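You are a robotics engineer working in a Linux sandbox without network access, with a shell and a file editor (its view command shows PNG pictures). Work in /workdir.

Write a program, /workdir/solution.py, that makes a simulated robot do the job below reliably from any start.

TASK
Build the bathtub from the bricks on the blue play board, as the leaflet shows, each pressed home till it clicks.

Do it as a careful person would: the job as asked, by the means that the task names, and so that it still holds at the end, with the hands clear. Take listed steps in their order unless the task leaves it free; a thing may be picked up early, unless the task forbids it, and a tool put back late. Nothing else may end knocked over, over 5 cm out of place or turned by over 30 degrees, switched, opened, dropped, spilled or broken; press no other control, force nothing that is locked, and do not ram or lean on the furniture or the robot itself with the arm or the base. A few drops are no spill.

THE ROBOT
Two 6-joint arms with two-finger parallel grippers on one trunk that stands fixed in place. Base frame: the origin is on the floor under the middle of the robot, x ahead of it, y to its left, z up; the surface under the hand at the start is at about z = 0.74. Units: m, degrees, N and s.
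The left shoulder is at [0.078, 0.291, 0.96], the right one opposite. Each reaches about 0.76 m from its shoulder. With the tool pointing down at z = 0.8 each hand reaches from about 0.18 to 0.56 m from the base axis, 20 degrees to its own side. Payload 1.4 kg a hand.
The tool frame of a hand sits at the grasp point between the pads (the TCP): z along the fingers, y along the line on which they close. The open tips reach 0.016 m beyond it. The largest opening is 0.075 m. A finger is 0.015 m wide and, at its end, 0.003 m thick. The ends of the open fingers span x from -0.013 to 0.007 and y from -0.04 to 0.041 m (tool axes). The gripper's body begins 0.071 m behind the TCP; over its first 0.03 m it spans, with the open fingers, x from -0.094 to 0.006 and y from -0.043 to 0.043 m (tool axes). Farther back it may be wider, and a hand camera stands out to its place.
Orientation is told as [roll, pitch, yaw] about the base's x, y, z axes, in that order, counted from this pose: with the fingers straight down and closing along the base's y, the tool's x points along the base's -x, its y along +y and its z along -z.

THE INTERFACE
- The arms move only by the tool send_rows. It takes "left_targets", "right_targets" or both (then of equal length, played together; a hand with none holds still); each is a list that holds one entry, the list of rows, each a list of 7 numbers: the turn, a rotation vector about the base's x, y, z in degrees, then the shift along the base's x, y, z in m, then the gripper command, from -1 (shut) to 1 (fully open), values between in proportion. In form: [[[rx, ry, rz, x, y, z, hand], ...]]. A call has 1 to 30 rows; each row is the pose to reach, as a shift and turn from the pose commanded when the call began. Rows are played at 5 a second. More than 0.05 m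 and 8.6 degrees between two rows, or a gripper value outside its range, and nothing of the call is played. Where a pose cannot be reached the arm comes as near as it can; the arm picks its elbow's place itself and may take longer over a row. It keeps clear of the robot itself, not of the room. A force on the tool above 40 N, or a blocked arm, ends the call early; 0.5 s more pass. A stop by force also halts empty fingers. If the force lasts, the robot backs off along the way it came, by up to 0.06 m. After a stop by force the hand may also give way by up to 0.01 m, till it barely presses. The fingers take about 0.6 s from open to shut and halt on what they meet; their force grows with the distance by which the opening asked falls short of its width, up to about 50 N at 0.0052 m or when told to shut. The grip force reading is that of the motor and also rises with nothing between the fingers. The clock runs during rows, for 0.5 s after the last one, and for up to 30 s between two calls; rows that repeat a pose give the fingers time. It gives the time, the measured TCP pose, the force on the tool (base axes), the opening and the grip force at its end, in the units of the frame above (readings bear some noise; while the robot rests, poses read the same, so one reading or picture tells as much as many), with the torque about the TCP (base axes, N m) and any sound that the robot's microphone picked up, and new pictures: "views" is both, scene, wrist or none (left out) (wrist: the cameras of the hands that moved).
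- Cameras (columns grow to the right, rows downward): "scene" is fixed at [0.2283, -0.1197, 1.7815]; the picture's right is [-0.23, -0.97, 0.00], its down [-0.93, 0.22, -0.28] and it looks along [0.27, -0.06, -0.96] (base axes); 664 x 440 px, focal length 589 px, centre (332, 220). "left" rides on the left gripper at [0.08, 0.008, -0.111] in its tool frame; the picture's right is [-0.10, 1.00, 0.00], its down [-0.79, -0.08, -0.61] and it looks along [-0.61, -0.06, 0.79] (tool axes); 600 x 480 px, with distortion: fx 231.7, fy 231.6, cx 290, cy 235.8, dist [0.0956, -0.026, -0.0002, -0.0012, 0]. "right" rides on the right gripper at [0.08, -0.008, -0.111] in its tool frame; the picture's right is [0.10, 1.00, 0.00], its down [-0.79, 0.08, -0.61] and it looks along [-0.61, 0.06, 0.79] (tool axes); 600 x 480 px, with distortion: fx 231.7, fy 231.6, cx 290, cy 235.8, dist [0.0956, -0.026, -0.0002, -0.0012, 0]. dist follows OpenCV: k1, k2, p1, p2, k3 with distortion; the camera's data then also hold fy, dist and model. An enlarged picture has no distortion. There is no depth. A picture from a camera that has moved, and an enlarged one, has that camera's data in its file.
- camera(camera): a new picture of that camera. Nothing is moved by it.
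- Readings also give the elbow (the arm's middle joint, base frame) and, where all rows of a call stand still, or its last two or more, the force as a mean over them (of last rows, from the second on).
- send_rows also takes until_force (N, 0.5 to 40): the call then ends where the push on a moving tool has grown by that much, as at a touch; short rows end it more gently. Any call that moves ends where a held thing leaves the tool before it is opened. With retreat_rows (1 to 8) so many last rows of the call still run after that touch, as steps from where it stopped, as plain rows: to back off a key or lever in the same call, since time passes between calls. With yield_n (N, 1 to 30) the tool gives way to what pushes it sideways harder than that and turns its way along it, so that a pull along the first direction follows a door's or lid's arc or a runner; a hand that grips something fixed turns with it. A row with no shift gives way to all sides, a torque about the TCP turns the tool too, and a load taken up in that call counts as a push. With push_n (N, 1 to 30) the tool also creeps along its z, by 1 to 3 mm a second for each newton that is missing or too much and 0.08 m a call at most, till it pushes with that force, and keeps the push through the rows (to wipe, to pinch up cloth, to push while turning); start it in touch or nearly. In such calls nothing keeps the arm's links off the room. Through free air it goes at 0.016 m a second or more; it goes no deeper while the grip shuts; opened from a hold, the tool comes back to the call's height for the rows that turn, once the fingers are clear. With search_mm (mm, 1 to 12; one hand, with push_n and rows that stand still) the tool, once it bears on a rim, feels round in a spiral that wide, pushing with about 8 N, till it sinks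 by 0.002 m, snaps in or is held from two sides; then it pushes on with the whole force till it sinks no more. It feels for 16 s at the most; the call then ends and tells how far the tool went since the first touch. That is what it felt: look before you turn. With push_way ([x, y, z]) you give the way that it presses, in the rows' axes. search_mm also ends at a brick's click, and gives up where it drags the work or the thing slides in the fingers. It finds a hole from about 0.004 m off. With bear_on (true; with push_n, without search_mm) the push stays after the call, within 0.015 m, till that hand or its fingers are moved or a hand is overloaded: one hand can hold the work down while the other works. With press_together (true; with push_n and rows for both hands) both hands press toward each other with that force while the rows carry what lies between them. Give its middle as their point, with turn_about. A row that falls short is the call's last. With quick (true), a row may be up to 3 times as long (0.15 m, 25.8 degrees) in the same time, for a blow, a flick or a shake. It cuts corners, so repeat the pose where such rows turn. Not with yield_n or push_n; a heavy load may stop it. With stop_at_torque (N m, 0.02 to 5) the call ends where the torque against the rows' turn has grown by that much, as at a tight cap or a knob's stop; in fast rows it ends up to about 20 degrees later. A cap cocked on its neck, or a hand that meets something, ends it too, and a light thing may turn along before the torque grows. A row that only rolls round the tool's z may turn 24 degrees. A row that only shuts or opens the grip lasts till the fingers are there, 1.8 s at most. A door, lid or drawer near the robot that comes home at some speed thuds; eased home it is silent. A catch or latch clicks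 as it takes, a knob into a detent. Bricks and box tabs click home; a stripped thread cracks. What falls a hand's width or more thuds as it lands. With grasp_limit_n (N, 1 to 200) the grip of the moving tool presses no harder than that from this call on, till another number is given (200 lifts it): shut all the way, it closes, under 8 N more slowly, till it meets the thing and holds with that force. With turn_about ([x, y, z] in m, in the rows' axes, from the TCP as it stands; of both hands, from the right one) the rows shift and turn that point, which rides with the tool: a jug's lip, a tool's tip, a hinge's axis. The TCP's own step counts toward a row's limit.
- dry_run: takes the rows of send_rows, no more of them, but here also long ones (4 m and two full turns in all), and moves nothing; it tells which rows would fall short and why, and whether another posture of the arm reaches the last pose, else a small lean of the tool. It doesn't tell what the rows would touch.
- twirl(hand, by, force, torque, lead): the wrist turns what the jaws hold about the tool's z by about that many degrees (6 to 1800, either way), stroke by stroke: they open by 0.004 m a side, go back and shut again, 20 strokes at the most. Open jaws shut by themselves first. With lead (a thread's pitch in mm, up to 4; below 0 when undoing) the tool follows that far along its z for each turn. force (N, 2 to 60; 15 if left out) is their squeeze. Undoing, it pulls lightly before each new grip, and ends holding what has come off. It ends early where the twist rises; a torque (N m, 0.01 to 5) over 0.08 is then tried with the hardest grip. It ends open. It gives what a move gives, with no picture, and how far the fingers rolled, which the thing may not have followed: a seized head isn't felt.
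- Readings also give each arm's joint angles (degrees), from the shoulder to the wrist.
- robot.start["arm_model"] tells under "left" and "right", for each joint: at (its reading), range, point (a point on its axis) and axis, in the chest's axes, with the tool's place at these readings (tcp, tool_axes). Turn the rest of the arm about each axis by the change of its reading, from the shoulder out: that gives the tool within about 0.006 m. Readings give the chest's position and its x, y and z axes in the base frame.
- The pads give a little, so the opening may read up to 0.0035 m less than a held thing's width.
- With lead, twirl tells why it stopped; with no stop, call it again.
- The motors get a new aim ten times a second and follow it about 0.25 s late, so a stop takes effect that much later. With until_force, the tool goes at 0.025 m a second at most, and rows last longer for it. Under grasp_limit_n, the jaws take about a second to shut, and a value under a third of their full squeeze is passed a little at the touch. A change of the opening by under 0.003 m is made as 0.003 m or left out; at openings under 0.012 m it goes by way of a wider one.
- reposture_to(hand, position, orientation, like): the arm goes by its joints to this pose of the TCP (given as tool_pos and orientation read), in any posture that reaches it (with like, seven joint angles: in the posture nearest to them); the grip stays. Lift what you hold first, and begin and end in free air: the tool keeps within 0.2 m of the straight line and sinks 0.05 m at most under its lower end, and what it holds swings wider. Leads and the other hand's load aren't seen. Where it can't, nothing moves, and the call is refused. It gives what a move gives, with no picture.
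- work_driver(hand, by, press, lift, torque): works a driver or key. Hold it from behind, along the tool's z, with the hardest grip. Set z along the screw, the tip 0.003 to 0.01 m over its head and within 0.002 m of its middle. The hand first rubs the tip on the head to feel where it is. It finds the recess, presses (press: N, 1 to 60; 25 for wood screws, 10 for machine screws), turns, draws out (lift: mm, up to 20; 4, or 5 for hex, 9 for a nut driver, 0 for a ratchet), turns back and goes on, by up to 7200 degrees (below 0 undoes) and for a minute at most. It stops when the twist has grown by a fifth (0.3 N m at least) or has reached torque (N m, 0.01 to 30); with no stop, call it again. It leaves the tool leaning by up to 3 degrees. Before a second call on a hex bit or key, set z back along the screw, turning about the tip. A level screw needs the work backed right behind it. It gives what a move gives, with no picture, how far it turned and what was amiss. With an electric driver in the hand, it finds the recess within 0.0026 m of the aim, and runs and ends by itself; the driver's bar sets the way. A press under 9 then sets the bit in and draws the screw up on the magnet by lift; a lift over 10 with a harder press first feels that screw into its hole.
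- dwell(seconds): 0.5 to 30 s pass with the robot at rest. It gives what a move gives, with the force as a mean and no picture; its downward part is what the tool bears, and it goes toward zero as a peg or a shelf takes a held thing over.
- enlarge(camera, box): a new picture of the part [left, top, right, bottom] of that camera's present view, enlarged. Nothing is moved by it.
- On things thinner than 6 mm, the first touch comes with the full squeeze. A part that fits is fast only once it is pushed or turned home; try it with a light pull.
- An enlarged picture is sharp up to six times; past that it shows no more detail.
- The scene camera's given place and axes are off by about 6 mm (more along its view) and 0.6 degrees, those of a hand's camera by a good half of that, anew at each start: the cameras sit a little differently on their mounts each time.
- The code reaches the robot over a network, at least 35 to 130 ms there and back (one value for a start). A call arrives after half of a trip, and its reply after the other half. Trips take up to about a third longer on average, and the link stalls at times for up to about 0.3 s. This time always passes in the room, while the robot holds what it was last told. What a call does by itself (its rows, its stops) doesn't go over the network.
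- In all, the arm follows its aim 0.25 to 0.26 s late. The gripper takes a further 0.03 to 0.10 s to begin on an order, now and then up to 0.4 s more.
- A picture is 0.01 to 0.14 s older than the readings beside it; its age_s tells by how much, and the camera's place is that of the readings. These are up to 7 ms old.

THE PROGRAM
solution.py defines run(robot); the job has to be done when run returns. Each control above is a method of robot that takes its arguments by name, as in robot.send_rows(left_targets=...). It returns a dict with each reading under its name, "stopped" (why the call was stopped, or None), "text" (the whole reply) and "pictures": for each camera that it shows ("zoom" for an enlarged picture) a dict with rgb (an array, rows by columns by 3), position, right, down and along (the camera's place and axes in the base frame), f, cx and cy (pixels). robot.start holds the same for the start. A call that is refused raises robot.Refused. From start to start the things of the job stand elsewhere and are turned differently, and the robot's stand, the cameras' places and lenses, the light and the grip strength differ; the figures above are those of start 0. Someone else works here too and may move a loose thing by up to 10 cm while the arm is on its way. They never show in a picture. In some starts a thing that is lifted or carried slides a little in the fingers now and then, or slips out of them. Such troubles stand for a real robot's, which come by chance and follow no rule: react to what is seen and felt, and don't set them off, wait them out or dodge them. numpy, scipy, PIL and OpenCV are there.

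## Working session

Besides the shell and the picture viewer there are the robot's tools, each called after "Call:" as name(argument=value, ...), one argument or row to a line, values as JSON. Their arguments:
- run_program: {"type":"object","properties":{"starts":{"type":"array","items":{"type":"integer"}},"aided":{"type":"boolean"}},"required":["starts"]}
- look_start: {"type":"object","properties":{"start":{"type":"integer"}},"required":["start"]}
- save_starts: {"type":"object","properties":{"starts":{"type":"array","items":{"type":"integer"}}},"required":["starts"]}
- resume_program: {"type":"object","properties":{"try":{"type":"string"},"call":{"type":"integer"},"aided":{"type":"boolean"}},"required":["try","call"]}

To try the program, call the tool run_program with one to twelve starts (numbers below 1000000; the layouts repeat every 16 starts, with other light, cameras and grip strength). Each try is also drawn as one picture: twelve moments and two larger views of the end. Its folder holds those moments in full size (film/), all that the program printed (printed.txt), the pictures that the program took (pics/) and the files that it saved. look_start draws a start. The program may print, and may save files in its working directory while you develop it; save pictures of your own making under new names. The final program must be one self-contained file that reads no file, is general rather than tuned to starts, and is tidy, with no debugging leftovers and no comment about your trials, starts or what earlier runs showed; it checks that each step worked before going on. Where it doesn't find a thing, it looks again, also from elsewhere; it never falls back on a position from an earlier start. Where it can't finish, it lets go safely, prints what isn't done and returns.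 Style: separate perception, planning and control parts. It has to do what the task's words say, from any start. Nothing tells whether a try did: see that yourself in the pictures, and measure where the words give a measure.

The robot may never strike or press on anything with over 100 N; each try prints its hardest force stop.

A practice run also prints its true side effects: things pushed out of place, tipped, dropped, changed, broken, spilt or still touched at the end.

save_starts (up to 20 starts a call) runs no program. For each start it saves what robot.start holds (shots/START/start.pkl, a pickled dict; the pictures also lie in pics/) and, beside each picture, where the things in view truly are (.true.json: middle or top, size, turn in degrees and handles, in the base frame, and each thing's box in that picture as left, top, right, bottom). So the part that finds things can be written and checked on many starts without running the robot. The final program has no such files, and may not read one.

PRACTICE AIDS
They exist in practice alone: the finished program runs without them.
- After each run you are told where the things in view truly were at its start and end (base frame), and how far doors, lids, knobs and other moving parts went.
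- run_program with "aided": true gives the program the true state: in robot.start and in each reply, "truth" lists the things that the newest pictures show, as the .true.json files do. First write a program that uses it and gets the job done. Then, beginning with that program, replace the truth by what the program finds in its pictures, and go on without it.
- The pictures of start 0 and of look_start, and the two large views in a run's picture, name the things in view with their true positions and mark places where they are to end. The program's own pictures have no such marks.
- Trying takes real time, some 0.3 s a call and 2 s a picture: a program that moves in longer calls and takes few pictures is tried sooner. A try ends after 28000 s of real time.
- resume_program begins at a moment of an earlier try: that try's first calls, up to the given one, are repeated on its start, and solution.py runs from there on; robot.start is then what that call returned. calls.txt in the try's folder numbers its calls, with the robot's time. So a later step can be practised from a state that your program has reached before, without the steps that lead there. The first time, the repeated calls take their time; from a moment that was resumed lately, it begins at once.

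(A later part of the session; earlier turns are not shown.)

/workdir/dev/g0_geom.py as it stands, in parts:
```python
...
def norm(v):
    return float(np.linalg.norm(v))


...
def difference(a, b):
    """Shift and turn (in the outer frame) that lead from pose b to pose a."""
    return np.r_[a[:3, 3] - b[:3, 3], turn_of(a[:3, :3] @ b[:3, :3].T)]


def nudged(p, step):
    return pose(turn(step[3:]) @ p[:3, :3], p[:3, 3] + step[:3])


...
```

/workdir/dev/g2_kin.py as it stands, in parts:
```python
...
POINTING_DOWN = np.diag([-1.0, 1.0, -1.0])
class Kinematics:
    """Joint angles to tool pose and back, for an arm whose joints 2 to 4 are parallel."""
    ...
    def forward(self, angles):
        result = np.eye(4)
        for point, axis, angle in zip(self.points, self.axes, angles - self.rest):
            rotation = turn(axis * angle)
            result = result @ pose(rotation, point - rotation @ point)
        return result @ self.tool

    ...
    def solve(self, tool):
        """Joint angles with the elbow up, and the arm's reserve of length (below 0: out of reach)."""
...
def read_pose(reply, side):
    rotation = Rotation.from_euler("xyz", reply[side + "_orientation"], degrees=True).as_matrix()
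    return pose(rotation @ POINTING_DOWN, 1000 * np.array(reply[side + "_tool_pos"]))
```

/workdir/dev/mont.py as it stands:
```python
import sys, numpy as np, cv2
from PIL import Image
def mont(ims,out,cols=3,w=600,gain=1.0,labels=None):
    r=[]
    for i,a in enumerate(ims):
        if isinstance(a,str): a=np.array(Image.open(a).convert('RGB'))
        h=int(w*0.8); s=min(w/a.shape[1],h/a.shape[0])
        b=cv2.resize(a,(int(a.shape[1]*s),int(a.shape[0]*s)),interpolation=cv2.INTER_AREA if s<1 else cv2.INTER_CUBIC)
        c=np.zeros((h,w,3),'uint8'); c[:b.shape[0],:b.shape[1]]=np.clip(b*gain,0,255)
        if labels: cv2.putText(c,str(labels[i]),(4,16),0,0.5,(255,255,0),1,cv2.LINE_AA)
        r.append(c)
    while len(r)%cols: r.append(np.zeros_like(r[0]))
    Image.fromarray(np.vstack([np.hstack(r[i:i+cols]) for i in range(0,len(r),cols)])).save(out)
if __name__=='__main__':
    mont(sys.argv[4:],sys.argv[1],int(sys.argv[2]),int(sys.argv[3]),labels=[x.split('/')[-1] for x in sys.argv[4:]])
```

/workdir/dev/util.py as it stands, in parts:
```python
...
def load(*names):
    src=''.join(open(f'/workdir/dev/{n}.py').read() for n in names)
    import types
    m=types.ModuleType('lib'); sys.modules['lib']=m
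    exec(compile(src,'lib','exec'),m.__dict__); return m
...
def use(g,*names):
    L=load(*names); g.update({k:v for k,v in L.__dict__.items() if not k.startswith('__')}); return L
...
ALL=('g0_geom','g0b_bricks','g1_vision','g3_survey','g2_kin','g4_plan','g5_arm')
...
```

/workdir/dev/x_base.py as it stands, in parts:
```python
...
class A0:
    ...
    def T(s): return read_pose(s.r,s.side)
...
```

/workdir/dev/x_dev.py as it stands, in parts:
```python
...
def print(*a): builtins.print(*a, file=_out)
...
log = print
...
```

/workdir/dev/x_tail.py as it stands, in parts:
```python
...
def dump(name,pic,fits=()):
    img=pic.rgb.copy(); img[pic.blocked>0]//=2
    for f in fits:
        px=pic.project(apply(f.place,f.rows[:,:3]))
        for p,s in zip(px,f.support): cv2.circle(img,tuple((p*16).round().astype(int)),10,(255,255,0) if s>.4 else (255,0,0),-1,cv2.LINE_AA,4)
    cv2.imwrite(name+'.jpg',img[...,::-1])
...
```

View /tmp/m.jpg

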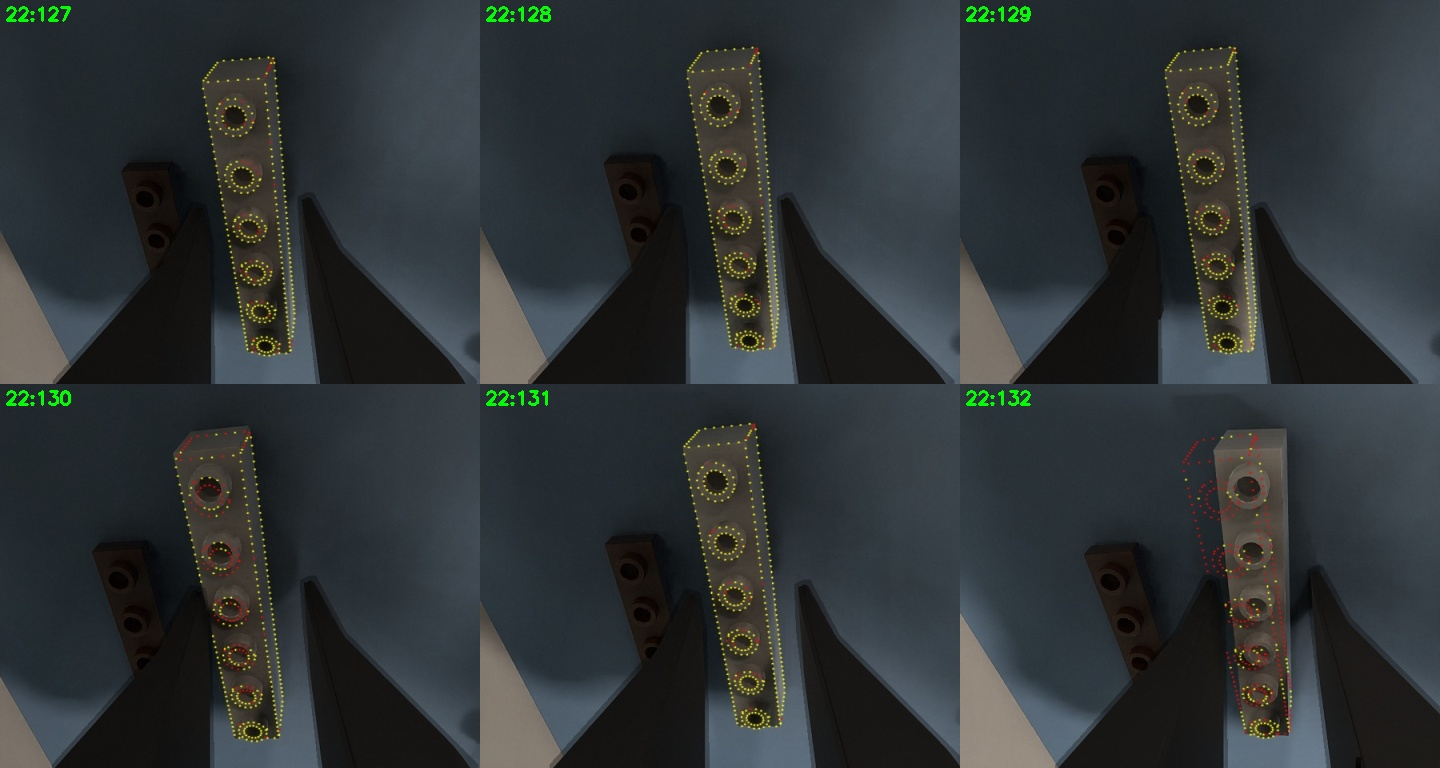

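```bash
cd /workdir/runs; cat > /tmp/jl.py <<'E'
import sys; sys.path.insert(0,'/workdir/dev')
from util import *
use(globals(),*ALL)
run,a,b=sys.argv[1],int(sys.argv[2]),int(sys.argv[3]); rows=len(sys.argv)>4
L=pickle.load(open(f'/workdir/runs/{run}/log.pkl','rb'))
st=pickle.load(open(sorted(glob.glob(f'/workdir/runs/{run}/s0*.pkl'))[0],'rb'))['start']
K={s:Kinematics(st['arm_model'][s],1000*np.array(st['chest position'])) for s in('left','right')}
C={s:read_pose(st,s) for s in K}
for i,(n,kw,r) in enumerate(L[:b]):
    if n!='send_rows': continue
    s=list(kw)[0].split('_')[0]; R=np.array(kw[s+'_targets'][0])
    P=[nudged(C[s],np.r_[x[3:6]*1000,x[:3]]) for x in R]; C[s]=P[-1]
    if r['stopped']: C[s]=read_pose(r,s)
    if i+1>=a:
        q=np.delete(r[s+'_joint angles'],2); c=K[s].solve(P[-1])[0]
        print(i+1,s[0],len(R),'q',q,'cmd-q',(c-q).round(1),'p',(1000*np.array(r[s+'_tool_pos'])).round(1),'F',r[s+'_ft_force'],'w',round(1000*r[s+'_gripper_width'],1),r.get('heard',''),'STOP'*bool(r['stopped']))
        if rows:
            for p in P[-6:]: print('      ',K[s].solve(p)[0].round(2))
E
python /tmp/jl.py 029_start22 299 316; python /tmp/jl.py 029_start27 311 326; python /tmp/jl.py 029_start23 446 457
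```

```text
299 r 16 q [-25.2  10.9 103.9  65.8  89.5  -0.5] cmd-q [-0.2 -0.5  0.1  0.9 -0.6 -0.4] p [ 305.4 -414.5  930.8] F [1.3, 0.7, -0.5] w 18.4  
300 l 19 q [ 25.9  66.5  39.4  62.3  91.3 111.5] cmd-q [ 0.6 -0.4  1.8 -0.8  1.   1.6] p [565.1  13.6 823.1] F [-2.9, 2.1, 0.0] w 29.7  
302 l 9 q [ 25.6  72.3  37.   60.4  91.3 111. ] cmd-q [ 0.4 -0.9  2.3 -1.3  1.   1.3] p [568.   14.9 781.4] F [-1.6, 0.3, -0.9] w 29.7  
304 l 3 q [ 25.5  73.   34.3  62.3  91.1 110.6] cmd-q [ 0.2 -1.7  3.9 -2.1  0.4  1.1] p [569.9  14.7 787.6] F [-4.1, 2.1, 1.5] w 29.7  
306 l 3 q [ 25.3  74.2  30.9  64.5  90.9 110.1] cmd-q [ 0.3 -1.7  4.6 -2.6  0.4  1.2] p [571.9  15.  791.2] F [-4.7, 1.9, 0.3] w 29.7  
308 l 3 q [ 25.2  77.1  26.3  67.1  90.4 109.8] cmd-q [ 0.2 -3.1  5.8 -3.1  0.5  1. ] p [571.3  15.3 785.7] F [-3.0, 1.6, 0.4] w 29.7  
310 l 3 q [ 25.1  78.9  22.   69.2  90.4 109.4] cmd-q [ 0.2 -2.8  5.4 -3.2  0.4  1.1] p [574.2  15.  788.6] F [-0.2, 0.9, 0.4] w 29.7  
312 l 3 q [ 24.9  80.8  21.5  69.8  89.2 109.1] cmd-q [ 0.3 -2.3  1.6 -1.9  0.9  1. ] p [567.6  16.4 772.5] F [-6.0, 3.3, 1.2] w 29.7  
314 l 30 q [ 41.9  44.4  60.8  75.4 103.7  -9.3] cmd-q [ 0.3 -1.9  1.6 -0.9  0.   0.1] p [397.   60.3 908.9] F [2.5, -2.0, 0.4] w 14.9  
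315 l 14 q [ 51.2  27.1  81.6  75.  111.6 -74.2] cmd-q [ 0.2 -0.7 -0.6  0.8 -0.2  0.3] p [367.6  77.7 961.5] F [2.6, -1.2, -0.4] w 14.9  
311 l 3 q [ 29.2  71.1  36.1  50.8 125.3  57.6] cmd-q [ 0.4 -2.7  3.2 -2.1  1.   0.5] p [603.9  71.4 807.3] F [1.5, -1.2, -0.3] w 27.8  
313 l 7 q [ 27.   77.7  29.3  48.5 124.7  55.3] cmd-q [-0.1 -1.2  2.6 -1.7 -0.2 -0.3] p [626.8  84.1 781.2] F [2.3, -1.6, 0.1] w 27.8  
315 l 3 q [ 27.   78.3  28.9  48.4 126.   54.5] cmd-q [ 0.1 -1.5  1.3 -0.9  0.1  0.4] p [626.9  87.7 778.1] F [4.8, -2.4, -2.2] w 27.8  
317 l 3 q [ 27.   79.1  25.2  50.  126.2  54.3] cmd-q [ 0.1 -2.1  4.6 -2.5  0.4  0.2] p [633.2  85.7 790.1] F [-4.6, 2.3, -0.2] w 27.8  
319 l 3 q [ 27.1  81.   24.9  49.7 126.6  54.2] cmd-q [ 0.  -2.6  1.2 -1.   0.   0.2] p [629.7  87.9 773.1] F [-13.4, 7.2, 3.2] w 27.8  
321 l 3 q [ 27.1  82.   22.5  50.2 126.6  54.2] cmd-q [ 0.1 -2.5  3.3 -1.5  0.4  0.1] p [633.3  85.7 775.8] F [-0.1, 0.0, 0.0] w 27.8  
323 l 3 q [ 27.2  81.2  24.1  52.1 126.7  54.2] cmd-q [ 0.  -0.7 -0.7 -2.3  0.3  0.1] p [623.6  90.2 772.8] F [-17.7, 8.0, 1.6] w 27.8  
325 l 30 q [ 29.3  28.5  79.3  75.  113.1 -70.9] cmd-q [ 0.4 -0.6 -0.4  1.2 -0.7  0.1] p [435.6 207.4 964.1] F [-0.2, 0.0, 0.7] w 14.8  
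326 l 2 q [ 29.4  27.5  80.6  75.4 112.6 -73.6] cmd-q [ 0.3 -0.7 -0.6  1.4 -0.6 -0.1] p [431.4 208.8 965.2] F [2.0, -1.0, 0.8] w 14.8  
446 l 16 q [-20.1   9.4 105.3  64.4  89.2   0.1] cmd-q [-0.6 -1.3  0.6  0.5 -0.6 -0.2] p [315.1 391.  931.7] F [1.3, 0.5, 0.7] w 27.8  
447 r 15 q [33.  37.5 93.6 45.4 89.6 72.8] cmd-q [-0.2  0.2 -0.3  0.1  0.   0.1] p [377.5 -42.7 813.1] F [-1.2, -0.3, 0.0] w 27.6  
449 r 3 q [33.7 40.9 92.9 43.2 89.6 76.4] cmd-q [-0.  -0.  -0.  -0.4 -0.1  0.2] p [379.4 -33.8 792.9] F [-1.7, -1.5, 0.2] w 27.6  
451 r 5 q [33.8 43.  93.3 39.7 89.6 76.5] cmd-q [-0.2  0.5  0.7 -0.4 -0.1 -0.1] p [384.2 -30.3 777.6] F [0.9, -0.5, 3.1] w 27.6  
453 r 3 q [33.7 43.5 92.5 41.2 89.6 76.5] cmd-q [-0.1 -0.1  0.8 -0.5 -0.3 -0.1] p [382.4 -32.2 776.9] F [-0.5, -0.9, 2.3] w 27.6  
455 r 3 q [33.5 45.  92.4 42.5 89.7 76.4] cmd-q [ 0.  -1.3  0.1  0.1 -0.2  0. ] p [375.  -38.8 766.9] F [0.1, -0.2, 0.5] w 27.6  
457 r 15 q [-25.    2.9 111.9  57.5  90.    0.2] cmd-q [-0.6 -1.3  0.5  0.9 -0.6 -0.8] p [ 304.3 -414.   931.2] F [1.4, -0.2, 0.5] w 27.6  
```

```bash
cd /workdir/runs; cat > /tmp/jf.py <<'E'
import sys; sys.path.insert(0,'/workdir/dev')
from util import *
use(globals(),*ALL)
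def jac(K,q):
    f=K.forward(q); return np.array([difference(K.forward(q+d*.01),f)/.01 for d in np.eye(6)]).T
for run in sys.argv[1:]:
  L=pickle.load(open(f'/workdir/runs/{run}/log.pkl','rb'))
  st=pickle.load(open(sorted(glob.glob(f'/workdir/runs/{run}/s0*.pkl'))[0],'rb'))['start']
  K={s:Kinematics(st['arm_model'][s],1000*np.array(st['chest position'])) for s in('left','right')}
  C={s:read_pose(st,s) for s in K}; D={s:[] for s in K}; dead=set()
  for i,(n,kw,r) in enumerate(L):
    if n!='send_rows': continue
    s=list(kw)[0].split('_')[0]; R=np.array(kw[s+'_targets'][0])
    P=[nudged(C[s],np.r_[x[3:6]*1000,x[:3]]) for x in R]; C[s]=P[-1]
    if r['stopped']: dead.add(s)
    q=np.delete(r[s+'_joint angles'],2)
    if s not in dead and len(R)>6 and R[-1,5]>-1 and r[s+'_tool_pos'][2]>.8 and norm(r[s+'_ft_force'])<6:
        c=K[s].solve(P[-1])[0]; way=np.sign(c-K[s].solve(P[-5])[0])
        D[s].append((q,c,way,difference(read_pose(r,s),K[s].forward(q))))
  for s in K:
    q,c,way,m=map(np.array,zip(*D[s]))
    print(run,s,len(q),'model err mean',m.mean(0),'sd',m.std(0))
    def fit(cart,js):
        A=[];b=[]
        for qq,cc,w in zip(q,c,way):
            Ji=np.linalg.inv(jac(K[s],(qq+cc)/2))
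            A.append(np.c_[np.diag(w),Ji*cart,np.eye(6)*js]); b.append(cc-qq)
        A=np.vstack(A);b=np.hstack(b);x=np.linalg.solve(A.T@A+1e-3*np.eye(18),A.T@b); return x,(b-A@x).reshape(-1,6).std(0)
    for cart,js in((0,1),(1,0),(1,1)):
        x,sd=fit(cart,js); print('   cart',x[6:12],'joint',x[12:],'fric',x[:6],'res',sd)
E
python /tmp/jf.py 029_start22 029_start27 029_start21 2>&1 | sed 's/  */ /g'
```

```text
029_start22 left 21 model err mean [-0.07 0.01 -0.2 -0. 0. 0.01] sd [0.25 0.17 0.25 0.04 0.06 0.06]
 cart [0. 0. 0. 0. 0. 0.] joint [-0.03 -0.18 0.17 0.01 -0.05 0.28] fric [0.38 0.69 0.35 0.38 0.39 0.32] res [0.18 0.49 0.73 0.43 0.34 0.36]
 cart [-0.86 -0.22 0.37 -0.07 -0.04 0.36] joint [0. 0. 0. 0. 0. 0.] fric [0.31 0.75 0.43 0.27 0.37 0.35] res [0.17 0.46 0.57 0.41 0.33 0.36]
 cart [ 0.11 -0.56 -7.54 -0.21 -0.27 0.96] joint [ 0.01 -0.41 -1.28 1.83 0.03 -0.66] fric [0.3 0.69 0.39 0.17 0.29 0.35] res [0.16 0.41 0.45 0.42 0.33 0.36]
029_start22 right 13 model err mean [-0.05 -0.01 -0.19 -0.03 -0.02 0. ] sd [0.19 0.24 0.13 0.03 0.05 0.06]
 cart [0. 0. 0. 0. 0. 0.] joint [ 0. -0.02 -0.07 -0.06 0.04 0. ] fric [0.25 0.63 0.47 0.19 0.19 0.35] res [0.09 0.28 0.25 0.19 0.28 0.11]
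 cart [ 0.89 0.42 0.46 -0. -0.22 0.11] joint [0. 0. 0. 0. 0. 0.] fric [0.27 0.63 0.45 0.2 0.16 0.33] res [0.11 0.27 0.25 0.2 0.21 0.11]
 cart [ 0.85 2.52 -0.54 0.31 -0.37 0.34] joint [-0.25 0.15 -0.32 0.42 0.28 0.09] fric [0.26 0.57 0.37 0.16 0.14 0.35] res [0.11 0.23 0.26 0.21 0.15 0.11]
029_start27 left 20 model err mean [ 0.12 -0.21 -0.02 0.01 -0.01 -0.02] sd [0.23 0.23 0.34 0.05 0.05 0.04]
 cart [0. 0. 0. 0. 0. 0.] joint [-0.08 -0.07 -0.15 0.26 -0.12 0.13] fric [0.38 0.76 0.47 0.54 0.3 0.33] res [0.13 0.78 1.11 0.55 0.33 0.21]
 cart [-0.46 -1.56 2.17 -0.07 -0.19 -0.26] joint [0. 0. 0. 0. 0. 0.] fric [0.28 0.7 0.52 0.48 0.3 0.36] res [0.16 0.73 0.99 0.55 0.29 0.21]
 cart [-2.26 -2.15 -2.28 0.12 -0.4 -0.64] joint [-0.48 0.59 -1.66 1.43 -0.28 0.34] fric [0.27 0.74 0.67 0.48 0.3 0.46] res [0.16 0.59 0.87 0.57 0.28 0.21]
029_start27 right 23 model err mean [ 0.08 -0.21 0.07 -0.01 -0.02 -0.02] sd [0.22 0.26 0.21 0.05 0.06 0.05]
 cart [0. 0. 0. 0. 0. 0.] joint [-0.01 0.17 -0.16 0.05 -0.02 -0.05] fric [0.2 0.71 0.39 0.14 0.05 0.35] res [0.15 0.32 0.62 0.4 0.35 0.23]
 cart [ 0.83 0.41 0.27 0.03 -0.15 0.07] joint [0. 0. 0. 0. 0. 0.] fric [0.22 0.74 0.36 0.11 0.05 0.34] res [0.16 0.32 0.64 0.4 0.31 0.22]
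 cart [ 1.47 0.06 -3.69 0.09 -0.51 -0.18] joint [ 0.03 0.11 -0.88 1.3 0.01 -0.2 ] fric [0.2 0.72 0.44 0.13 0.04 0.35] res [0.15 0.36 0.58 0.37 0.24 0.23]
029_start21 left 27 model err mean [-0.07 0.15 0.09 0.01 0.02 0.02] sd [0.22 0.26 0.25 0.05 0.05 0.06]
 cart [0. 0. 0. 0. 0. 0.] joint [-0.15 -0.35 -0.47 0.32 -0.09 0.13] fric [0.23 0.66 0.37 0.35 0.21 0.39] res [0.16 0.41 0.66 0.59 0.33 0.3 ]
 cart [ 0.72 -0.46 3.69 -0.13 -0.37 0.13] joint [0. 0. 0. 0. 0. 0.] fric [0.2 0.63 0.44 0.31 0.13 0.41] res [0.17 0.41 0.54 0.47 0.4 0.31]
 cart [-0.87 -1.75 11.4 -0.23 0.14 0.06] joint [-0.3 0.08 1.53 -2.24 0.14 -0.08] fric [0.22 0.56 0.3 0.3 0.23 0.39] res [0.17 0.41 0.43 0.42 0.31 0.31]
029_start21 right 12 model err mean [ 0.03 0.07 -0.05 -0.02 -0.02 0. ] sd [0.24 0.15 0.32 0.03 0.06 0.05]
 cart [0. 0. 0. 0. 0. 0.] joint [-0.02 0.1 -0.01 -0.03 -0.12 -0. ] fric [0.21 0.64 0.35 0.23 0.06 0.3 ] res [0.12 0.17 0.42 0.3 0.25 0.12]
 cart [ 0.67 0.55 1.15 0.13 -0.29 -0.08] joint [0. 0. 0. 0. 0. 0.] fric [0.21 0.8 0.41 0.25 0.08 0.3 ] res [0.12 0.21 0.3 0.23 0.17 0.12]
 cart [ 0.2 1.98 0.83 0.02 -0.53 -0.13] joint [-0.27 0.58 -0.47 0.42 -0.13 -0.39] fric [0.19 0.56 0.29 0.28 0.08 0.32] res [0.11 0.17 0.11 0.13 0.15 0.12]
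```

```bash
cd /workdir/runs; cat > /tmp/jf.py <<'E'
import sys; sys.path.insert(0,'/workdir/dev')
from util import *
use(globals(),*ALL)
def jac(K,q):
    f=K.forward(q); return np.array([difference(K.forward(q+d*.01),f)/.01 for d in np.eye(6)]).T
for run in sys.argv[1:]:
  L=pickle.load(open(f'/workdir/runs/{run}/log.pkl','rb'))
  st=pickle.load(open(sorted(glob.glob(f'/workdir/runs/{run}/s0*.pkl'))[0],'rb'))['start']
  K={s:Kinematics(st['arm_model'][s],1000*np.array(st['chest position'])) for s in('left','right')}
  C={s:read_pose(st,s) for s in K}; D={s:[] for s in K}; dead=set()
  for i,(n,kw,r) in enumerate(L):
    if n!='send_rows': continue
    s=list(kw)[0].split('_')[0]; R=np.array(kw[s+'_targets'][0])
    P=[nudged(C[s],np.r_[x[3:6]*1000,x[:3]]) for x in R]; C[s]=P[-1]
    if r['stopped']: dead.add(s)
    q=np.delete(r[s+'_joint angles'],2)
    if s not in dead and len(R)>6 and R[-1,5]>-1 and r[s+'_tool_pos'][2]>.8 and norm(r[s+'_ft_force'])<6:
        c=K[s].solve(P[-1])[0]; way=np.sign(c-K[s].solve(P[-5])[0])
        D[s].append((q,c,way,difference(read_pose(r,s),K[s].forward(q))))
  for s in K:
    q,c,way,m=map(np.array,zip(*D[s]))
    print(run,s,len(q),'start',st[s+'_tool_pos'],st[s+'_orientation'])
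    def fit(cart,js):
        A=[];b=[]
        for qq,cc,w in zip(q,c,way):
            Ji=np.linalg.inv(jac(K[s],(qq+cc)/2)); Ji[:,3:]=Ji[:,3:]@K[s].forward(qq)[:3,:3]@POINTING_DOWN
            A.append(np.c_[np.diag(w),Ji*cart,np.eye(6)*js]); b.append(cc-qq)
        A=np.vstack(A);b=np.hstack(b);x=np.linalg.solve(A.T@A+np.diag([1e-3]*12+[.3]*6),A.T@b); return x,(b-A@x).reshape(-1,6).std(0)
    for cart,js in ((1,0),(1,1)):
        x,sd=fit(cart,js); print('   cart',x[6:12].round(1),'joint',x[12:].round(1) if js else '','fric',x[:6].round(1),'res',sd.round(2))
E
python /tmp/jf.py 029_start22 029_start27 029_start21 029_start18 029_start25 029_start23 2>&1 | sed 's/  */ /g'
```

```text
029_start22 left 21 start [0.3202, 0.0994, 0.964] [0.0, -0.5, -0.1]
 cart [-0.7 -0.2 0. -0.2 -0. 0.3] joint fric [0.3 0.8 0.4 0.2 0.4 0.4] res [0.16 0.45 0.51 0.41 0.31 0.36]
 cart [ 0.1 0.1 -5.3 -0.2 -0. 1.1] joint [ 0.1 -0.4 -0.7 1.1 0.1 -0.7] fric [0.3 0.7 0.3 0.2 0.4 0.3] res [0.17 0.4 0.43 0.41 0.31 0.36]
029_start22 right 13 start [0.2347, -0.4991, 0.9874] [-0.7, 0.0, -0.2]
 cart [ 0.1 0.3 -0.1 -0.1 0. 0.1] joint fric [0.3 0.6 0.5 0.2 0.2 0.3] res [0.1 0.27 0.24 0.17 0.28 0.11]
 cart [-0.7 1.5 0.7 -0.1 0.1 0.4] joint [-0.3 0.1 -0.1 -0.2 -0. 0.1] fric [0.2 0.6 0.4 0.2 0.2 0.4] res [0.09 0.22 0.27 0.15 0.27 0.11]
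029_start27 left 20 start [0.3493, 0.1862, 0.9639] [0.1, -0.6, -0.1]
 cart [-0.4 -0.1 0.3 -0.4 0.1 0.2] joint fric [0.3 0.8 0.6 0.3 0.3 0.4] res [0.15 0.72 0.77 0.55 0.29 0.21]
 cart [ 0.7 0.3 -7.8 -0.4 0.1 1.5] joint [ 0.2 -0.6 -1.1 1.7 0.1 -1.1] fric [0.3 0.8 0.5 0.3 0.3 0.4] res [0.17 0.6 0.65 0.51 0.31 0.22]
029_start27 right 23 start [0.2695, -0.4525, 0.9606] [-0.4, 0.5, -0.3]
 cart [ 0.2 0.2 -0.2 0. 0. 0.1] joint fric [0.2 0.7 0.4 0.1 0. 0.4] res [0.15 0.31 0.63 0.41 0.34 0.23]
 cart [-0.6 -0.1 -1.2 0. 0. 0.3] joint [-0. 0.3 -0.6 0.4 -0. 0.2] fric [0.2 0.7 0.5 0.1 0.1 0.4] res [0.15 0.33 0.58 0.38 0.35 0.24]
029_start21 left 27 start [0.293, 0.1584, 1.0081] [-0.4, 0.2, -0.1]
 cart [ 0.9 0. 3.8 0.1 -0.6 0.2] joint fric [0.3 0.6 0.3 0.3 0.3 0.2] res [0.14 0.38 0.47 0.41 0.27 0.3 ]
 cart [ 0.4 -0.7 7.6 0.1 -0.5 -0.6] joint [-0.3 0.2 0.6 -0.9 0. 0.6] fric [0.3 0.5 0.3 0.2 0.3 0.3] res [0.14 0.38 0.43 0.37 0.25 0.29]
029_start21 right 12 start [0.2725, -0.4467, 1.0061] [-0.4, 0.0, -0.2]
 cart [-0.4 0.7 0.1 0.1 -0. 0.1] joint fric [0.2 0.7 0.3 0.2 0.1 0.3] res [0.11 0.18 0.31 0.26 0.23 0.11]
 cart [-1.8 2.1 1.9 0.1 -0. 0.3] joint [-0.3 0.6 -0.3 -0.2 -0.1 0. ] fric [0.2 0.6 0.3 0.2 0.1 0.3] res [0.12 0.16 0.15 0.15 0.23 0.13]
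029_start18 left 14 start [0.3428, 0.1954, 0.964] [-0.5, -0.3, -0.1]
 cart [ 0.4 0.3 -0.4 0. -0.1 0. ] joint fric [0.3 0.8 0.5 0.3 0.2 0.3] res [0.09 0.23 0.4 0.24 0.16 0.28]
 cart [ 2.3 1.1 -0.7 -0.1 -0.1 0.2] joint [ 0.2 -0.4 0.5 -0.1 0.2 -0. ] fric [0.3 0.8 0.5 0.3 0.2 0.2] res [0.11 0.22 0.35 0.18 0.15 0.25]
029_start18 right 45 start [0.277, -0.448, 0.9822] [-0.3, -0.1, -0.1]
 cart [ 0.2 0.9 -0.8 -0.2 0. 0.1] joint fric [0.2 0.5 0.3 0.2 0.2 0.3] res [0.14 0.33 0.47 0.34 0.36 0.21]
 cart [-0. 1.3 0.9 -0.1 0. 0.7] joint [-0.2 0.2 0.2 -0.3 0.1 0.6] fric [0.2 0.5 0.3 0.2 0.2 0.3] res [0.15 0.32 0.45 0.33 0.35 0.21]
029_start25 left 27 start [0.3168, 0.1016, 0.9639] [-0.7, -0.1, -0.3]
 cart [ 1. -1.1 0.4 -0.1 -0.4 0.2] joint fric [0.3 0.6 0.4 0.3 0.4 0.3] res [0.12 0.48 0.59 0.44 0.35 0.43]
 cart [ 0.4 -1.8 -0.8 -0.1 -0.3 -0.5] joint [-0.3 0.1 -0.3 0.3 -0. 0.6] fric [0.3 0.6 0.4 0.3 0.4 0.3] res [0.12 0.44 0.6 0.43 0.35 0.43]
029_start25 right 24 start [0.2626, -0.4677, 0.9619] [-0.4, 0.4, -0.2]
 cart [ 1.1 0. -0.6 -0.1 -0.1 0.2] joint fric [0.3 0.7 0.3 0.3 0.2 0.3] res [0.13 0.3 0.43 0.28 0.21 0.16]
 cart [ 1.3 0.2 0.5 -0. -0.1 0.4] joint [-0.1 0. 0.3 -0.2 0. 0.2] fric [0.3 0.6 0.3 0.3 0.2 0.3] res [0.14 0.29 0.42 0.27 0.21 0.16]
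029_start23 left 32 start [0.2936, 0.1571, 1.025] [-0.5, 0.0, -0.2]
 cart [-0.8 -0.3 1.1 -0.1 0. 0.2] joint fric [0.2 0.7 0.6 0.3 0.4 0.4] res [0.15 0.31 0.37 0.29 0.23 0.24]
 cart [-1. -1.2 0.3 -0.1 0.1 -0.6] joint [-0.3 -0.1 -0.2 0.1 -0.1 0.5] fric [0.3 0.7 0.6 0.3 0.4 0.4] res [0.15 0.29 0.33 0.3 0.23 0.23]
029_start23 right 23 start [0.2737, -0.4465, 1.014] [-0.7, 0.0, -0.1]
 cart [ 0.7 0.4 -0.2 -0.2 0. 0.1] joint fric [0.2 0.5 0.5 0.3 0.2 0.3] res [0.19 0.57 0.79 0.51 0.31 0.26]
 cart [ 1.8 0.6 -1. -0.2 -0.1 -0.4] joint [-0.1 -0.4 0.5 0.1 -0.1 -0.5] fric [0.2 0.5 0.3 0.4 0.2 0.3] res [0.21 0.52 0.76 0.48 0.32 0.28]
```

```bash
cd /workdir/runs; python - <<'E'
import pickle,collections,re
keys=collections.Counter(); ex={}
for s in range(16,28):
    for i,(n,kw,r) in enumerate(pickle.load(open(f'029_start{s}/log.pkl','rb'))):
        for line in r['text'].split('\n'):
            k=re.sub(r'[-0-9.]+','#',line.split(':')[0])[:70]; keys[k]+=1; ex.setdefault(k,(s,i+1,line[:260]))
for k,v in keys.items():
    if not re.match(r'(left|right)_|chest|time',k): print(v,ex[k])
st=pickle.load(open('/workdir/shots/0/start.pkl','rb')); print(st['arm_model']['left']['range'], st['arm_model']['right']['range'])
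E
```

```text
2484 (16, 1, "right joints allow a turn about the tool's z of: [120.0, -120.0]")
730 (16, 2, "left joints allow a turn about the tool's z of: [40.0, -200.0]")
2712 (16, 4, '2.07 times; it has an f, cx and cy of its own')
99 (16, 86, 'heard: click')
1115 (16, 208, 'stops so far: 1, the hardest at 40 N')
17 (16, 208, 'stopped in row 3 (right hand): the force on the tool passed its limit at 40 N (the readings are from after the stop); the commanded pose is now the measured one')
2 (16, 258, "right hand out of reach, approached as far as the arm can: row 16 (row 16: the arm would meet the robot's body; short by 0.006 m and 5.0 degrees)")
[[-148.0, 173.0], [-88.0, 118.0], [0.0, 0.0], [2.0, 175.0], [-88.0, 88.0], [2.0, 178.0], [-118.0, 118.0]] [[-148.0, 173.0], [-88.0, 118.0], [0.0, 0.0], [2.0, 175.0], [-88.0, 88.0], [2.0, 178.0], [-118.0, 118.0]]
```

```bash
cd /workdir/runs; cat > /tmp/jg.py <<'E'
import sys; sys.path.insert(0,'/workdir/dev')
from util import *
use(globals(),*ALL)
out=[]
for st_ in range(16,28):
  run=f'029_start{st_}'
  if st_==17: continue
  L=pickle.load(open(f'/workdir/runs/{run}/log.pkl','rb'))
  st=pickle.load(open(sorted(glob.glob(f'/workdir/runs/{run}/s0*.pkl'))[0],'rb'))['start']
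  K={s:Kinematics(st['arm_model'][s],1000*np.array(st['chest position'])) for s in('left','right')}
  C={s:read_pose(st,s) for s in K}; dead=set(); Q={s:np.delete(st[s+'_joint angles'],2) for s in K}
  for i,(n,kw,r) in enumerate(L):
    if n!='send_rows': continue
    s=list(kw)[0].split('_')[0]; R=np.array(kw[s+'_targets'][0])
    P=[nudged(C[s],np.r_[x[3:6]*1000,x[:3]]) for x in R]; C[s]=P[-1]
    if r['stopped']: dead.add(s)
    q=np.delete(r[s+'_joint angles'],2)
    if s not in dead and len(R)>4 and norm(r[s+'_ft_force'])<7 and abs(r[s+'_ft_force'][2])<2.5:
        c=K[s].solve(P[-1])[0]; d=c-K[s].solve(P[-5])[0]
        out.append(np.r_[st_,s=='left',i+1,q,c-q,d])
    Q[s]=q
out=np.array(out); pickle.dump(out,open('/tmp/jg.pkl','wb'))
for left in (0,1):
  for lo,hi in ((15,30),(30,40),(40,50),(50,60),(60,75),(75,90),(90,120)):
    o=out[(out[:,1]==left)&(out[:,5]>lo)&(out[:,5]<=hi)]
    line=f'{"RL"[left]} j3 {lo}-{hi} n{len(o)}'
    for j in (1,2,3):
        for sg in (-1,1):
            m=o[sg*o[:,15+j]>.8][:,9+j]
            line+=f' | j{j+1}{"-+"[sg>0]} '+(f'{np.median(m):5.2f}±{m.std():.2f}' if len(m)>1 else '    --    ')
    print(line)
E
python /tmp/jg.py; python - <<'E'
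import pickle,numpy as np
np.set_printoptions(suppress=True,linewidth=200,precision=1)
o=pickle.load(open('/tmp/jg.pkl','rb'))
print(o[(o[:,5]<46)][:,[0,1,2,4,5,6,8,10,11,12,16,17,18]])
E
```

```text
R j3 15-30 n4 | j2-     --     | j2+  1.19±1.65 | j3- -2.61±2.87 | j3+     --     | j4-     --     | j4+  2.96±2.34
R j3 30-40 n28 | j2-  0.22±0.40 | j2+  0.85±0.76 | j3- -0.46±1.31 | j3+     --     | j4- -1.18±1.10 | j4+  0.50±0.63
R j3 40-50 n41 | j2-  0.45±0.18 | j2+  1.06±0.41 | j3- -0.45±0.76 | j3+  0.85±0.30 | j4- -0.55±0.32 | j4+  0.30±0.31
R j3 50-60 n110 | j2-  0.07±0.71 | j2+  1.22±0.42 | j3- -0.20±0.54 | j3+  0.58±0.93 | j4- -0.35±0.49 | j4+  0.23±0.43
R j3 60-75 n136 | j2-  0.07±0.68 | j2+  1.15±0.36 | j3- -0.37±0.59 | j3+  0.59±0.59 | j4- -0.38±0.45 | j4+  0.23±0.46
R j3 75-90 n127 | j2- -0.41±0.47 | j2+  0.85±0.25 | j3- -0.60±0.39 | j3+  0.20±0.31 | j4- -0.31±0.28 | j4+  0.32±0.28
R j3 90-120 n123 | j2- -0.71±0.30 | j2+  0.79±0.23 | j3- -0.54±0.36 | j3+  0.42±0.29 | j4- -0.36±0.31 | j4+  0.29±0.26
L j3 15-30 n8 | j2-     --     | j2+  0.83±1.34 | j3-  0.01±3.39 | j3+     --     | j4- -1.08±0.58 | j4+  0.93±2.23
L j3 30-40 n30 | j2- -0.95±0.67 | j2+  0.57±0.71 | j3- -0.38±1.37 | j3+  0.62±0.90 | j4- -0.71±0.61 | j4+  0.21±1.02
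L j3 40-50 n36 | j2- -1.24±0.57 | j2+  0.80±0.74 | j3- -0.64±0.97 | j3+  0.97±1.40 | j4- -0.46±0.79 | j4+  0.48±0.50
L j3 50-60 n38 | j2- -1.22±0.60 | j2+  0.76±0.60 | j3- -0.52±0.82 | j3+  0.62±1.05 | j4- -0.62±0.62 | j4+  0.31±0.62
L j3 60-75 n39 | j2- -1.05±0.45 | j2+  0.63±0.41 | j3- -0.65±0.75 | j3+  0.58±0.54 | j4- -0.30±0.38 | j4+  0.29±0.58
L j3 75-90 n73 | j2- -0.68±0.19 | j2+  0.65±0.28 | j3- -0.61±0.62 | j3+  0.31±0.59 | j4- -0.37±0.36 | j4+  0.84±0.61
L j3 90-120 n128 | j2- -0.96±0.38 | j2+  0.73±0.25 | j3- -0.47±0.36 | j3+  0.51±0.36 | j4- -0.36±0.38 | j4+  0.34±0.25
[[ 16.    1.  156.  ...   0.8  -1.7   1.5]
 [ 16.    1.  157.  ...   1.2   4.7  -5.8]
 [ 16.    1.  159.  ...   2.8  -1.7  -0.5]
 ...
 [ 27.    0.  251.  ...   0.9  -1.   -0.1]
 [ 27.    1.  309.  ...   9.7 -10.5  -2.1]
 [ 27.    1.  313.  ...   2.7  -2.5  -1.2]]
```

```bash
cd /workdir/runs; python - <<'E'
import pickle,numpy as np
o=pickle.load(open('/tmp/jg.pkl','rb'))
for st in (21,22,25,27,18):
  for left in (0,1):
    x=o[(o[:,0]==st)&(o[:,1]==left)&(o[:,5]<72)&(np.abs(o[:,17])>.8)]
    q=x[:,5]; c=q+x[:,11]-.55*np.sign(x[:,17])
    r=lambda a: np.sqrt(264**2+252**2+2*264*252*np.cos(np.radians(a-13.8)))
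    print(st,'RL'[left],' '.join('%d(%d):%.1f'%(a,b,d) for a,b,d in zip(x[:,2],q,r(q)-r(c))))
E
```

```text
21 R 50(70):1.2 62(46):1.2 104(58):1.1 141(62):0.6
21 L 92(71):-1.0 115(55):0.4 119(47):-0.1 185(37):-0.0 193(58):2.8 198(53):3.1 343(64):1.9 349(54):0.9 435(42):-0.2 448(18):-0.5 485(51):1.1 487(39):1.4 525(33):2.0 533(46):1.9 535(51):1.7 539(49):1.9
22 R 47(63):-0.1 52(61):-0.4 73(65):-0.6 86(60):-0.6 113(62):1.9 121(63):0.4 147(65):0.3
22 L 88(44):0.4 92(30):0.2 98(67):-1.4 132(68):0.9 137(67):0.2 178(59):2.5 184(44):-0.1 187(49):-0.1 191(44):-2.0 300(39):2.5 314(60):1.9
25 R 65(36):-1.4 75(69):-0.5 80(69):-1.7 105(55):-0.3 136(66):1.2 144(63):-1.7 150(64):0.3 201(48):1.8 225(54):-0.2 233(55):-0.2 237(34):-0.6 239(32):-1.5
25 L 90(61):-1.5 95(58):-0.1 120(55):-0.3 124(47):0.1 176(58):-0.7 184(41):0.1 185(44):-0.1 191(41):-0.5 328(45):2.0 330(34):0.2 347(33):1.6 348(54):2.4 350(39):1.2 478(49):-0.5 480(34):-0.0 498(53):0.6 502(47):0.4 540(39):-0.9 554(64):0.6 556(60):1.0 561(56):0.3
27 R 51(56):1.8 95(56):0.2 118(71):-2.3 122(67):0.0 126(63):0.4 138(64):-1.5 190(48):2.8 198(51):1.7 207(43):-1.0 209(37):1.3 229(55):-0.8 247(51):1.2 251(36):0.3 275(61):0.1
27 L 63(34):-1.0 66(39):0.3 71(37):-0.5 100(56):-2.3 104(44):-0.2 166(59):1.2 168(63):0.1 173(60):-2.4 178(57):-1.5 309(36):3.6 313(29):2.1
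18 R 38(62):0.2 56(55):-0.8 81(50):-0.3 89(50):0.1 119(61):0.1 175(44):1.0 187(49):-0.2 196(45):0.2 198(34):-0.7 219(49):0.5 229(53):-0.7 233(31):0.1 261(60):-2.0 269(61):-0.4 296(71):-1.1 306(49):-0.6 308(44):0.4 345(36):2.1 349(49):-0.0 359(37):-1.6 369(46):0.1 452(58):-0.2 552(38):-1.5 626(21):-1.0
18 L 64(59):-0.8 71(56):-0.2 94(55):-1.1 98(47):-0.1 151(66):-0.6 160(63):-1.1 165(62):-1.0 280(61):-0.8 285(58):0.1 374(55):2.0 378(43):-1.0
```

```bash
cd /workdir/runs; cat > /tmp/set.sh <<'E'
#!/bin/bash
# set.sh run after-DONE-n lines : compact log of setting
awk -v n="$2" '$1=="DONE"&&$2==n{p=1} p' /workdir/runs/$1/out.txt | grep -v -E '^survey|^==|view ' | sed -E 's/ E \[.*//; s/ +/ /g; s/ (brick|plate)//; s/ score//; s/sight green 6x10/T/; s/ t [0-9.]+ rt [0-9]+//; s/ lift ([0-9.]+) \[.*/ L\1/; s/ moved \[/[/; s/\[ /[/g; s/ \]/]/g; s/ yaw.*//; s/\[([0-9]+)\] held/H\1/; s/ w [0-9.]+$//' | awk '/ T /{printf "%s ", $3; next} /^H[0-9]/{printf "%s ", $0; next} {print}' | sed -n "${3:-1},${4:-60}p" | cut -c1-${W:-170}
E
chmod +x /tmp/set.sh; /tmp/set.sh 029_start20 7 1 50
```

```text
DONE 7 clicks 1 t 349.7 call 269 rt 1610
PICK white 1x6 right at [645.29 -33.43 756.6] tilt 0 studs tool z [0.62 0.17 -0.77] t 349.7
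[131] sight white 1x6 0.79/0.73[-7.68 8.24 0.]
[132] sight white 1x6 0.74/0.64[0.39 1.06 0.]
 mouth [-0.27 -0.23 -10.8]
[133] sight white 1x6 0.75/0.64[2.12 -2.01 0.]
 at [-1.62 1.23 0.3]
 shut w 56.0 of 57.3 59.7
H134 0.83/0.75 [2.65 -0.05 -0.94 0.04 1.81 -0.24] DOWN white 1x6 [6.62 4.72 -1.63 1.48 -2.11 0.15] t 371.2
PICK white 1x6 right at [388.28 -122.02 749.6] tilt 0 tool z [-0. -0. -1.] t 374.2
[135] sight white 1x6 0.86/0.84[4.21 -2.12 0.]
[136] sight white 1x6 0.87/0.73[0.61 0.64 0.]
 at [-0.07 4.33 -0.8]
[137] sight white 1x6 0.87/0.72[-0.49 0.36 -0.]
 at [0.26 0.24 -0.66]
 shut w 14.4 of 15.4 59.7
SET white 1x6
0.90/0.81[-0.54 H139 0.83/0.77 [-0.15 0. 0.31 -0.06 -0.08 0.09]  gauge [-0.21 -0.76 36.65 0.12 0.07 0.05] h 37.82 lean 0.08
0.87/0.67[0.08 H141 0.79/0.71 [-0.04 -0.01 0.21 -0.05 0.02 0.07]  gauge [-0.86 -0.66 9.23 0.14 0.2 -0.4] h 10.19 lean 0.10
0.87/0.67[0.22 H143 0.81/0.75 [-0.1 -0.05 0.28 0.02 -0.01 0.06]  gauge [-1.06 -0.71 4.46 0.11 0.11 -0.27] h 5.46 lean 0.08
 hop [-1.05 -0.86 0. -0.27] level 4.2 bias 0.23 L0.79
0.86/0.76[-0.86 H145 0.72/0.63 [-0.13 -1.31 0.27 3.4 -0.09 -0.07]  gauge [0.08 0.35 6.67 0.35 2.66 0.07] h 6.14 lean 0.24
0.85/0.66[0.66 H147 0.80/0.73 [0.13 -0.43 0. 1.11 0.07 0.05]  gauge [-1.61 -0.89 8.96 0.24 -1.75 -0.6] h 9.98 lean 0.17
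0.87/0.63[-0.28 H149 0.70/0.62 [0.88 -1.6 -0.91 3.99 0.82 -0.02]  gauge [0.06 0.56 7.52 0.9 2.3 0.32] h 6.68 lean 0.63
0.87/0.70[0.42 H151 0.72/0.65 [-0.32 -1.42 0.46 3.72 -0.2 -0.06]  gauge [-0.59 -0.62 8.77 -1. 0.09 0.02] h 9.54 lean 0.70
0.86/0.75[-0.05 H153 0.79/0.72 [0.1 -0.41 0.08 1.01 0.21 0.04]  gauge [2.63 2.56 6.33 0.25 -3.56 0.01] h 3.24 lean 0.19
0.86/0.64[-0.26 H155 0.80/0.73 [0.21 -0.46 -0.06 1.07 0.3 0.02]  gauge [-1.22 0.08 12.2 0.07 0.09 -0.11] h 11.92 lean 0.05
0.87/0.69[-0.3 H157 0.79/0.73 [0.21 -0.43 -0.08 1.04 0.3 -0.]  gauge [-0.45 0.5 3.92 0.19 -0.31 -0.02] h 3.09 lean 0.13
 hop [-0.47 0.74 0. -0.] level 4.2 bias -0.36 L0.79
0.87/0.70[-0.07 H159 0.80/0.74 [0.32 -0.43 -0.14 1.06 0.43 -0.03]  gauge [-0.45 0.6 4.04 0.25 -0.43 -0.02] h 3.07 lean 0.17
 hop [-0.46 0.78 0. -0.] level 4.2 bias -0.28 L0.79
0.87/0.56[1.29 H161 0.79/0.69 [0.29 -0.44 -0.15 1.07 0.44 -0.02]  gauge [-0.46 0.54 4.13 -0.11 -0.88 -0.06] h 3.25 lean 0.08
 hop [-0.47 0.6 0. -0.] level 4.2 bias -0.09 L0.99
0.88/0.77[2.03 H163 0.81/0.75 [0.25 -0.46 -0.06 1.07 0.5 -0.]  gauge [-2.08 0.53 5.04 -0.33 -1.4 0.07] h 3.89 lean 0.22
 hop [-2.02 0.08 0. 0.] level 4.2 bias 0.67 L0.96
0.85/0.69[1.12 H165 0.80/0.71 [0.22 -0.45 -0. 1. 0.53 0.05]  gauge [1.67 0.72 6.77 -0.22 -2.59 0.15] h 6.10 lean 0.14
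SETBACK the white 1x6 would not go onto its studs call 320
H166 0.78/0.68 [-0.22 -0.11 0.45 0.52 0.35 0.] DOWN white 1x6 [-1.52 -1.51 -2.61 -0.16 0.39 -0.09] t 423.4
SETBACK there is no way to move the white 1x6 call 339
SETBACK there is no way to move the white 1x6 call 344
SETBACK there is no way to move the white 1x6 call 349
```

```bash
cd /workdir/runs; cat > /tmp/fin.py <<'E'
import re,sys,glob,numpy as np,collections
np.set_printoptions(suppress=True,linewidth=200,precision=2,floatmode='fixed')
pre=collections.defaultdict(list); post=collections.defaultdict(list); hops=collections.defaultdict(list)
for f in sorted(sum((glob.glob(f'/workdir/runs/{p}_start*/out.txt') for p in sys.argv[1:]),[])):
    g=None; n=0; lastpre=None; clicked=False; h=0; pr=[]
    for l in open(f):
        m=re.search(r'gauge \[(.*?)\] h (\S+)',l)
        if m:
            g=np.r_[[float(x) for x in m[1].split()],float(m[2])]
            if clicked: post[n].append(g); pre[n].append(lastpre); clicked=False
        if 'hop [' in l: h+=1
        if l.startswith('press'): pr.append(l.split()[1])
        if 'HEARD' in l and 'click' in l: lastpre=g; clicked=True
        if l.startswith('DONE'): hops[n].append(f'{h}'+''.join('.' if p=='29' else '!' for p in pr)); n=int(l.split()[1]); h=0; pr=[]
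for n in sorted(post):
    a,b=np.array(pre[n]),np.array(post[n]); print(n+1,len(a),' '.join(hops[n])); print('   pre ',np.median(a,0),a.std(0)); print('   post',np.median(b,0),b.std(0))
E
python /tmp/fin.py 029
```

```text
1 11 10. 1. 1. 5. 0. 1. 2. 0. 2. 1. 3.
   pre  [-0.05  0.00  3.46  0.16 -0.09  0.08  3.47] [0.17 0.05 0.42 0.20 0.35 0.10 0.20]
   post [-0.34 -0.02  0.41  0.03  0.18  0.02 -0.06] [0.25 0.13 0.62 0.37 0.14 0.06 0.33]
2 11 2. 0. 4. 1. 1. 0. 3.. 1. 0. 0. 3.
   pre  [-0.02  0.00  3.56  0.09 -0.04 -0.02  3.48] [0.28 0.03 0.28 0.49 0.23 0.07 0.14]
   post [-0.31  0.00  0.39 -0.03  0.11  0.06 -0.04] [0.06 0.04 0.08 0.09 0.07 0.06 0.05]
3 11 2. 2. 1.! 1. 5. 1. 0.! 0. 1. 4. 2.
   pre  [-0.09 -0.08  3.51 -0.08  0.01  0.04  3.44] [0.05 0.06 0.39 0.37 0.29 0.12 0.36]
   post [-0.06 -0.08  0.16 -0.16  0.13  0.03  0.03] [0.04 0.05 0.12 0.15 0.39 0.06 0.09]
4 10 0. 3. 0. 3. 1. 0. 10.! 3. 1. 1.
   pre  [ 0.01  0.01  3.47 -0.04  0.31 -0.01  3.48] [0.02 0.01 1.00 0.26 0.36 0.02 0.98]
   post [ 0.03 -0.01  0.02 -0.04 -0.16  0.00  0.04] [0.02 0.02 0.06 0.05 0.13 0.03 0.07]
5 10 0. 2. 1. 2. 2. 3. 8. 1. 0. 6.
   pre  [ 0.31 -0.05  3.02 -0.03 -0.15 -0.02  3.51] [0.06 0.04 0.15 0.19 0.36 0.09 0.11]
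   post [ 0.09 -0.07 -0.05 -0.05 -0.08 -0.04  0.08] [0.08 0.03 0.10 0.08 0.08 0.07 0.03]
6 9 1. 0. 1. 2. 0. 15. 0. 0. 1.
   pre  [0.07 0.09 3.51 0.34 0.01 0.17 3.65] [0.27 0.05 0.31 0.16 0.27 0.08 0.19]
   post [-0.04  0.02  0.20  0.09 -0.08  0.04  0.07] [0.08 0.03 0.10 0.08 0.13 0.07 0.06]
7 9 0. 0. 0. 1. 1. 14. 0. 1. 1.
   pre  [-0.05  0.37  3.78  0.17  0.09  0.01  3.23] [0.04 0.19 0.25 0.16 0.35 0.04 0.07]
   post [-0.07  0.51  0.59  0.27  0.09  0.02 -0.11] [0.02 0.17 0.19 0.13 0.08 0.03 0.07]
8 5 0. 1.! 14.! 2. 2.
   pre  [-0.14  0.91  4.19  0.51  0.27  0.07  3.11] [0.17 0.10 1.38 0.41 0.44 0.09 1.42]
   post [-0.18  0.75  1.03  0.54  0.21  0.04 -0.09] [0.17 0.13 0.13 0.14 0.21 0.06 0.06]
9 5 1. 2. 2. 4. 2.
   pre  [-0.58 -0.03  4.56 -0.44  0.29  0.01  2.71] [0.51 0.14 0.69 0.38 0.41 0.11 0.82]
   post [-0.52 -0.04  0.67 -0.16  0.41  0.13 -0.07] [0.77 0.15 0.84 0.28 0.57 0.07 0.30]
10 2 11 4. 2.
   pre  [-1.33 -0.32  5.35  0.18  0.36  0.15  3.44] [0.20 0.09 0.15 0.10 0.21 0.05 0.44]
   post [-0.62 -0.24  0.78 -0.28  0.55  0.05 -0.12] [0.10 0.01 0.13 0.15 0.07 0.01 0.02]
11 2 0. 1.
   pre  [ 0.12  0.04  3.37  0.22 -0.06  0.01  3.53] [0.16 0.03 0.34 0.22 0.28 0.24 0.13]
   post [ 0.12  0.13 -0.01  0.20 -0.12  0.10  0.17] [0.16 0.09 0.04 0.18 0.27 0.06 0.18]
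12 2 0. 1.
   pre  [ 0.21 -0.02  2.93 -0.36 -0.11 -0.02  3.23] [0.26 0.20 0.61 0.07 0.10 0.05 0.28]
   post [ 0.15 -0.15 -0.17 -1.17  0.09 -0.08  0.02] [0.13 0.02 0.13 0.16 0.02 0.04 0.06]
13 1 47!! 15.!!!!!!!
   pre  [-0.98 -0.27  3.64  1.17 -2.31  0.25  1.85] [0.00 0.00 0.00 0.00 0.00 0.00 0.00]
   post [-1.18 -0.27  3.63  0.35 -1.31  0.40  1.49] [0.00 0.00 0.00 0.00 0.00 0.00 0.00]
14 1 8..
   pre  [ 0.22 -0.09  2.76  3.15  0.49 -1.15  3.03] [0.00 0.00 0.00 0.00 0.00 0.00 0.00]
   post [-2.39 -0.76  2.65 -0.99  2.40  0.71 -0.90] [0.00 0.00 0.00 0.00 0.00 0.00 0.00]
15 1 
   pre  [ 2.43  0.36  0.20  7.93 -0.98  0.00  4.46] [0.00 0.00 0.00 0.00 0.00 0.00 0.00]
   post [ 0.81  2.94  0.00  8.05 -1.05  0.00  1.65] [0.00 0.00 0.00 0.00 0.00 0.00 0.00]
```

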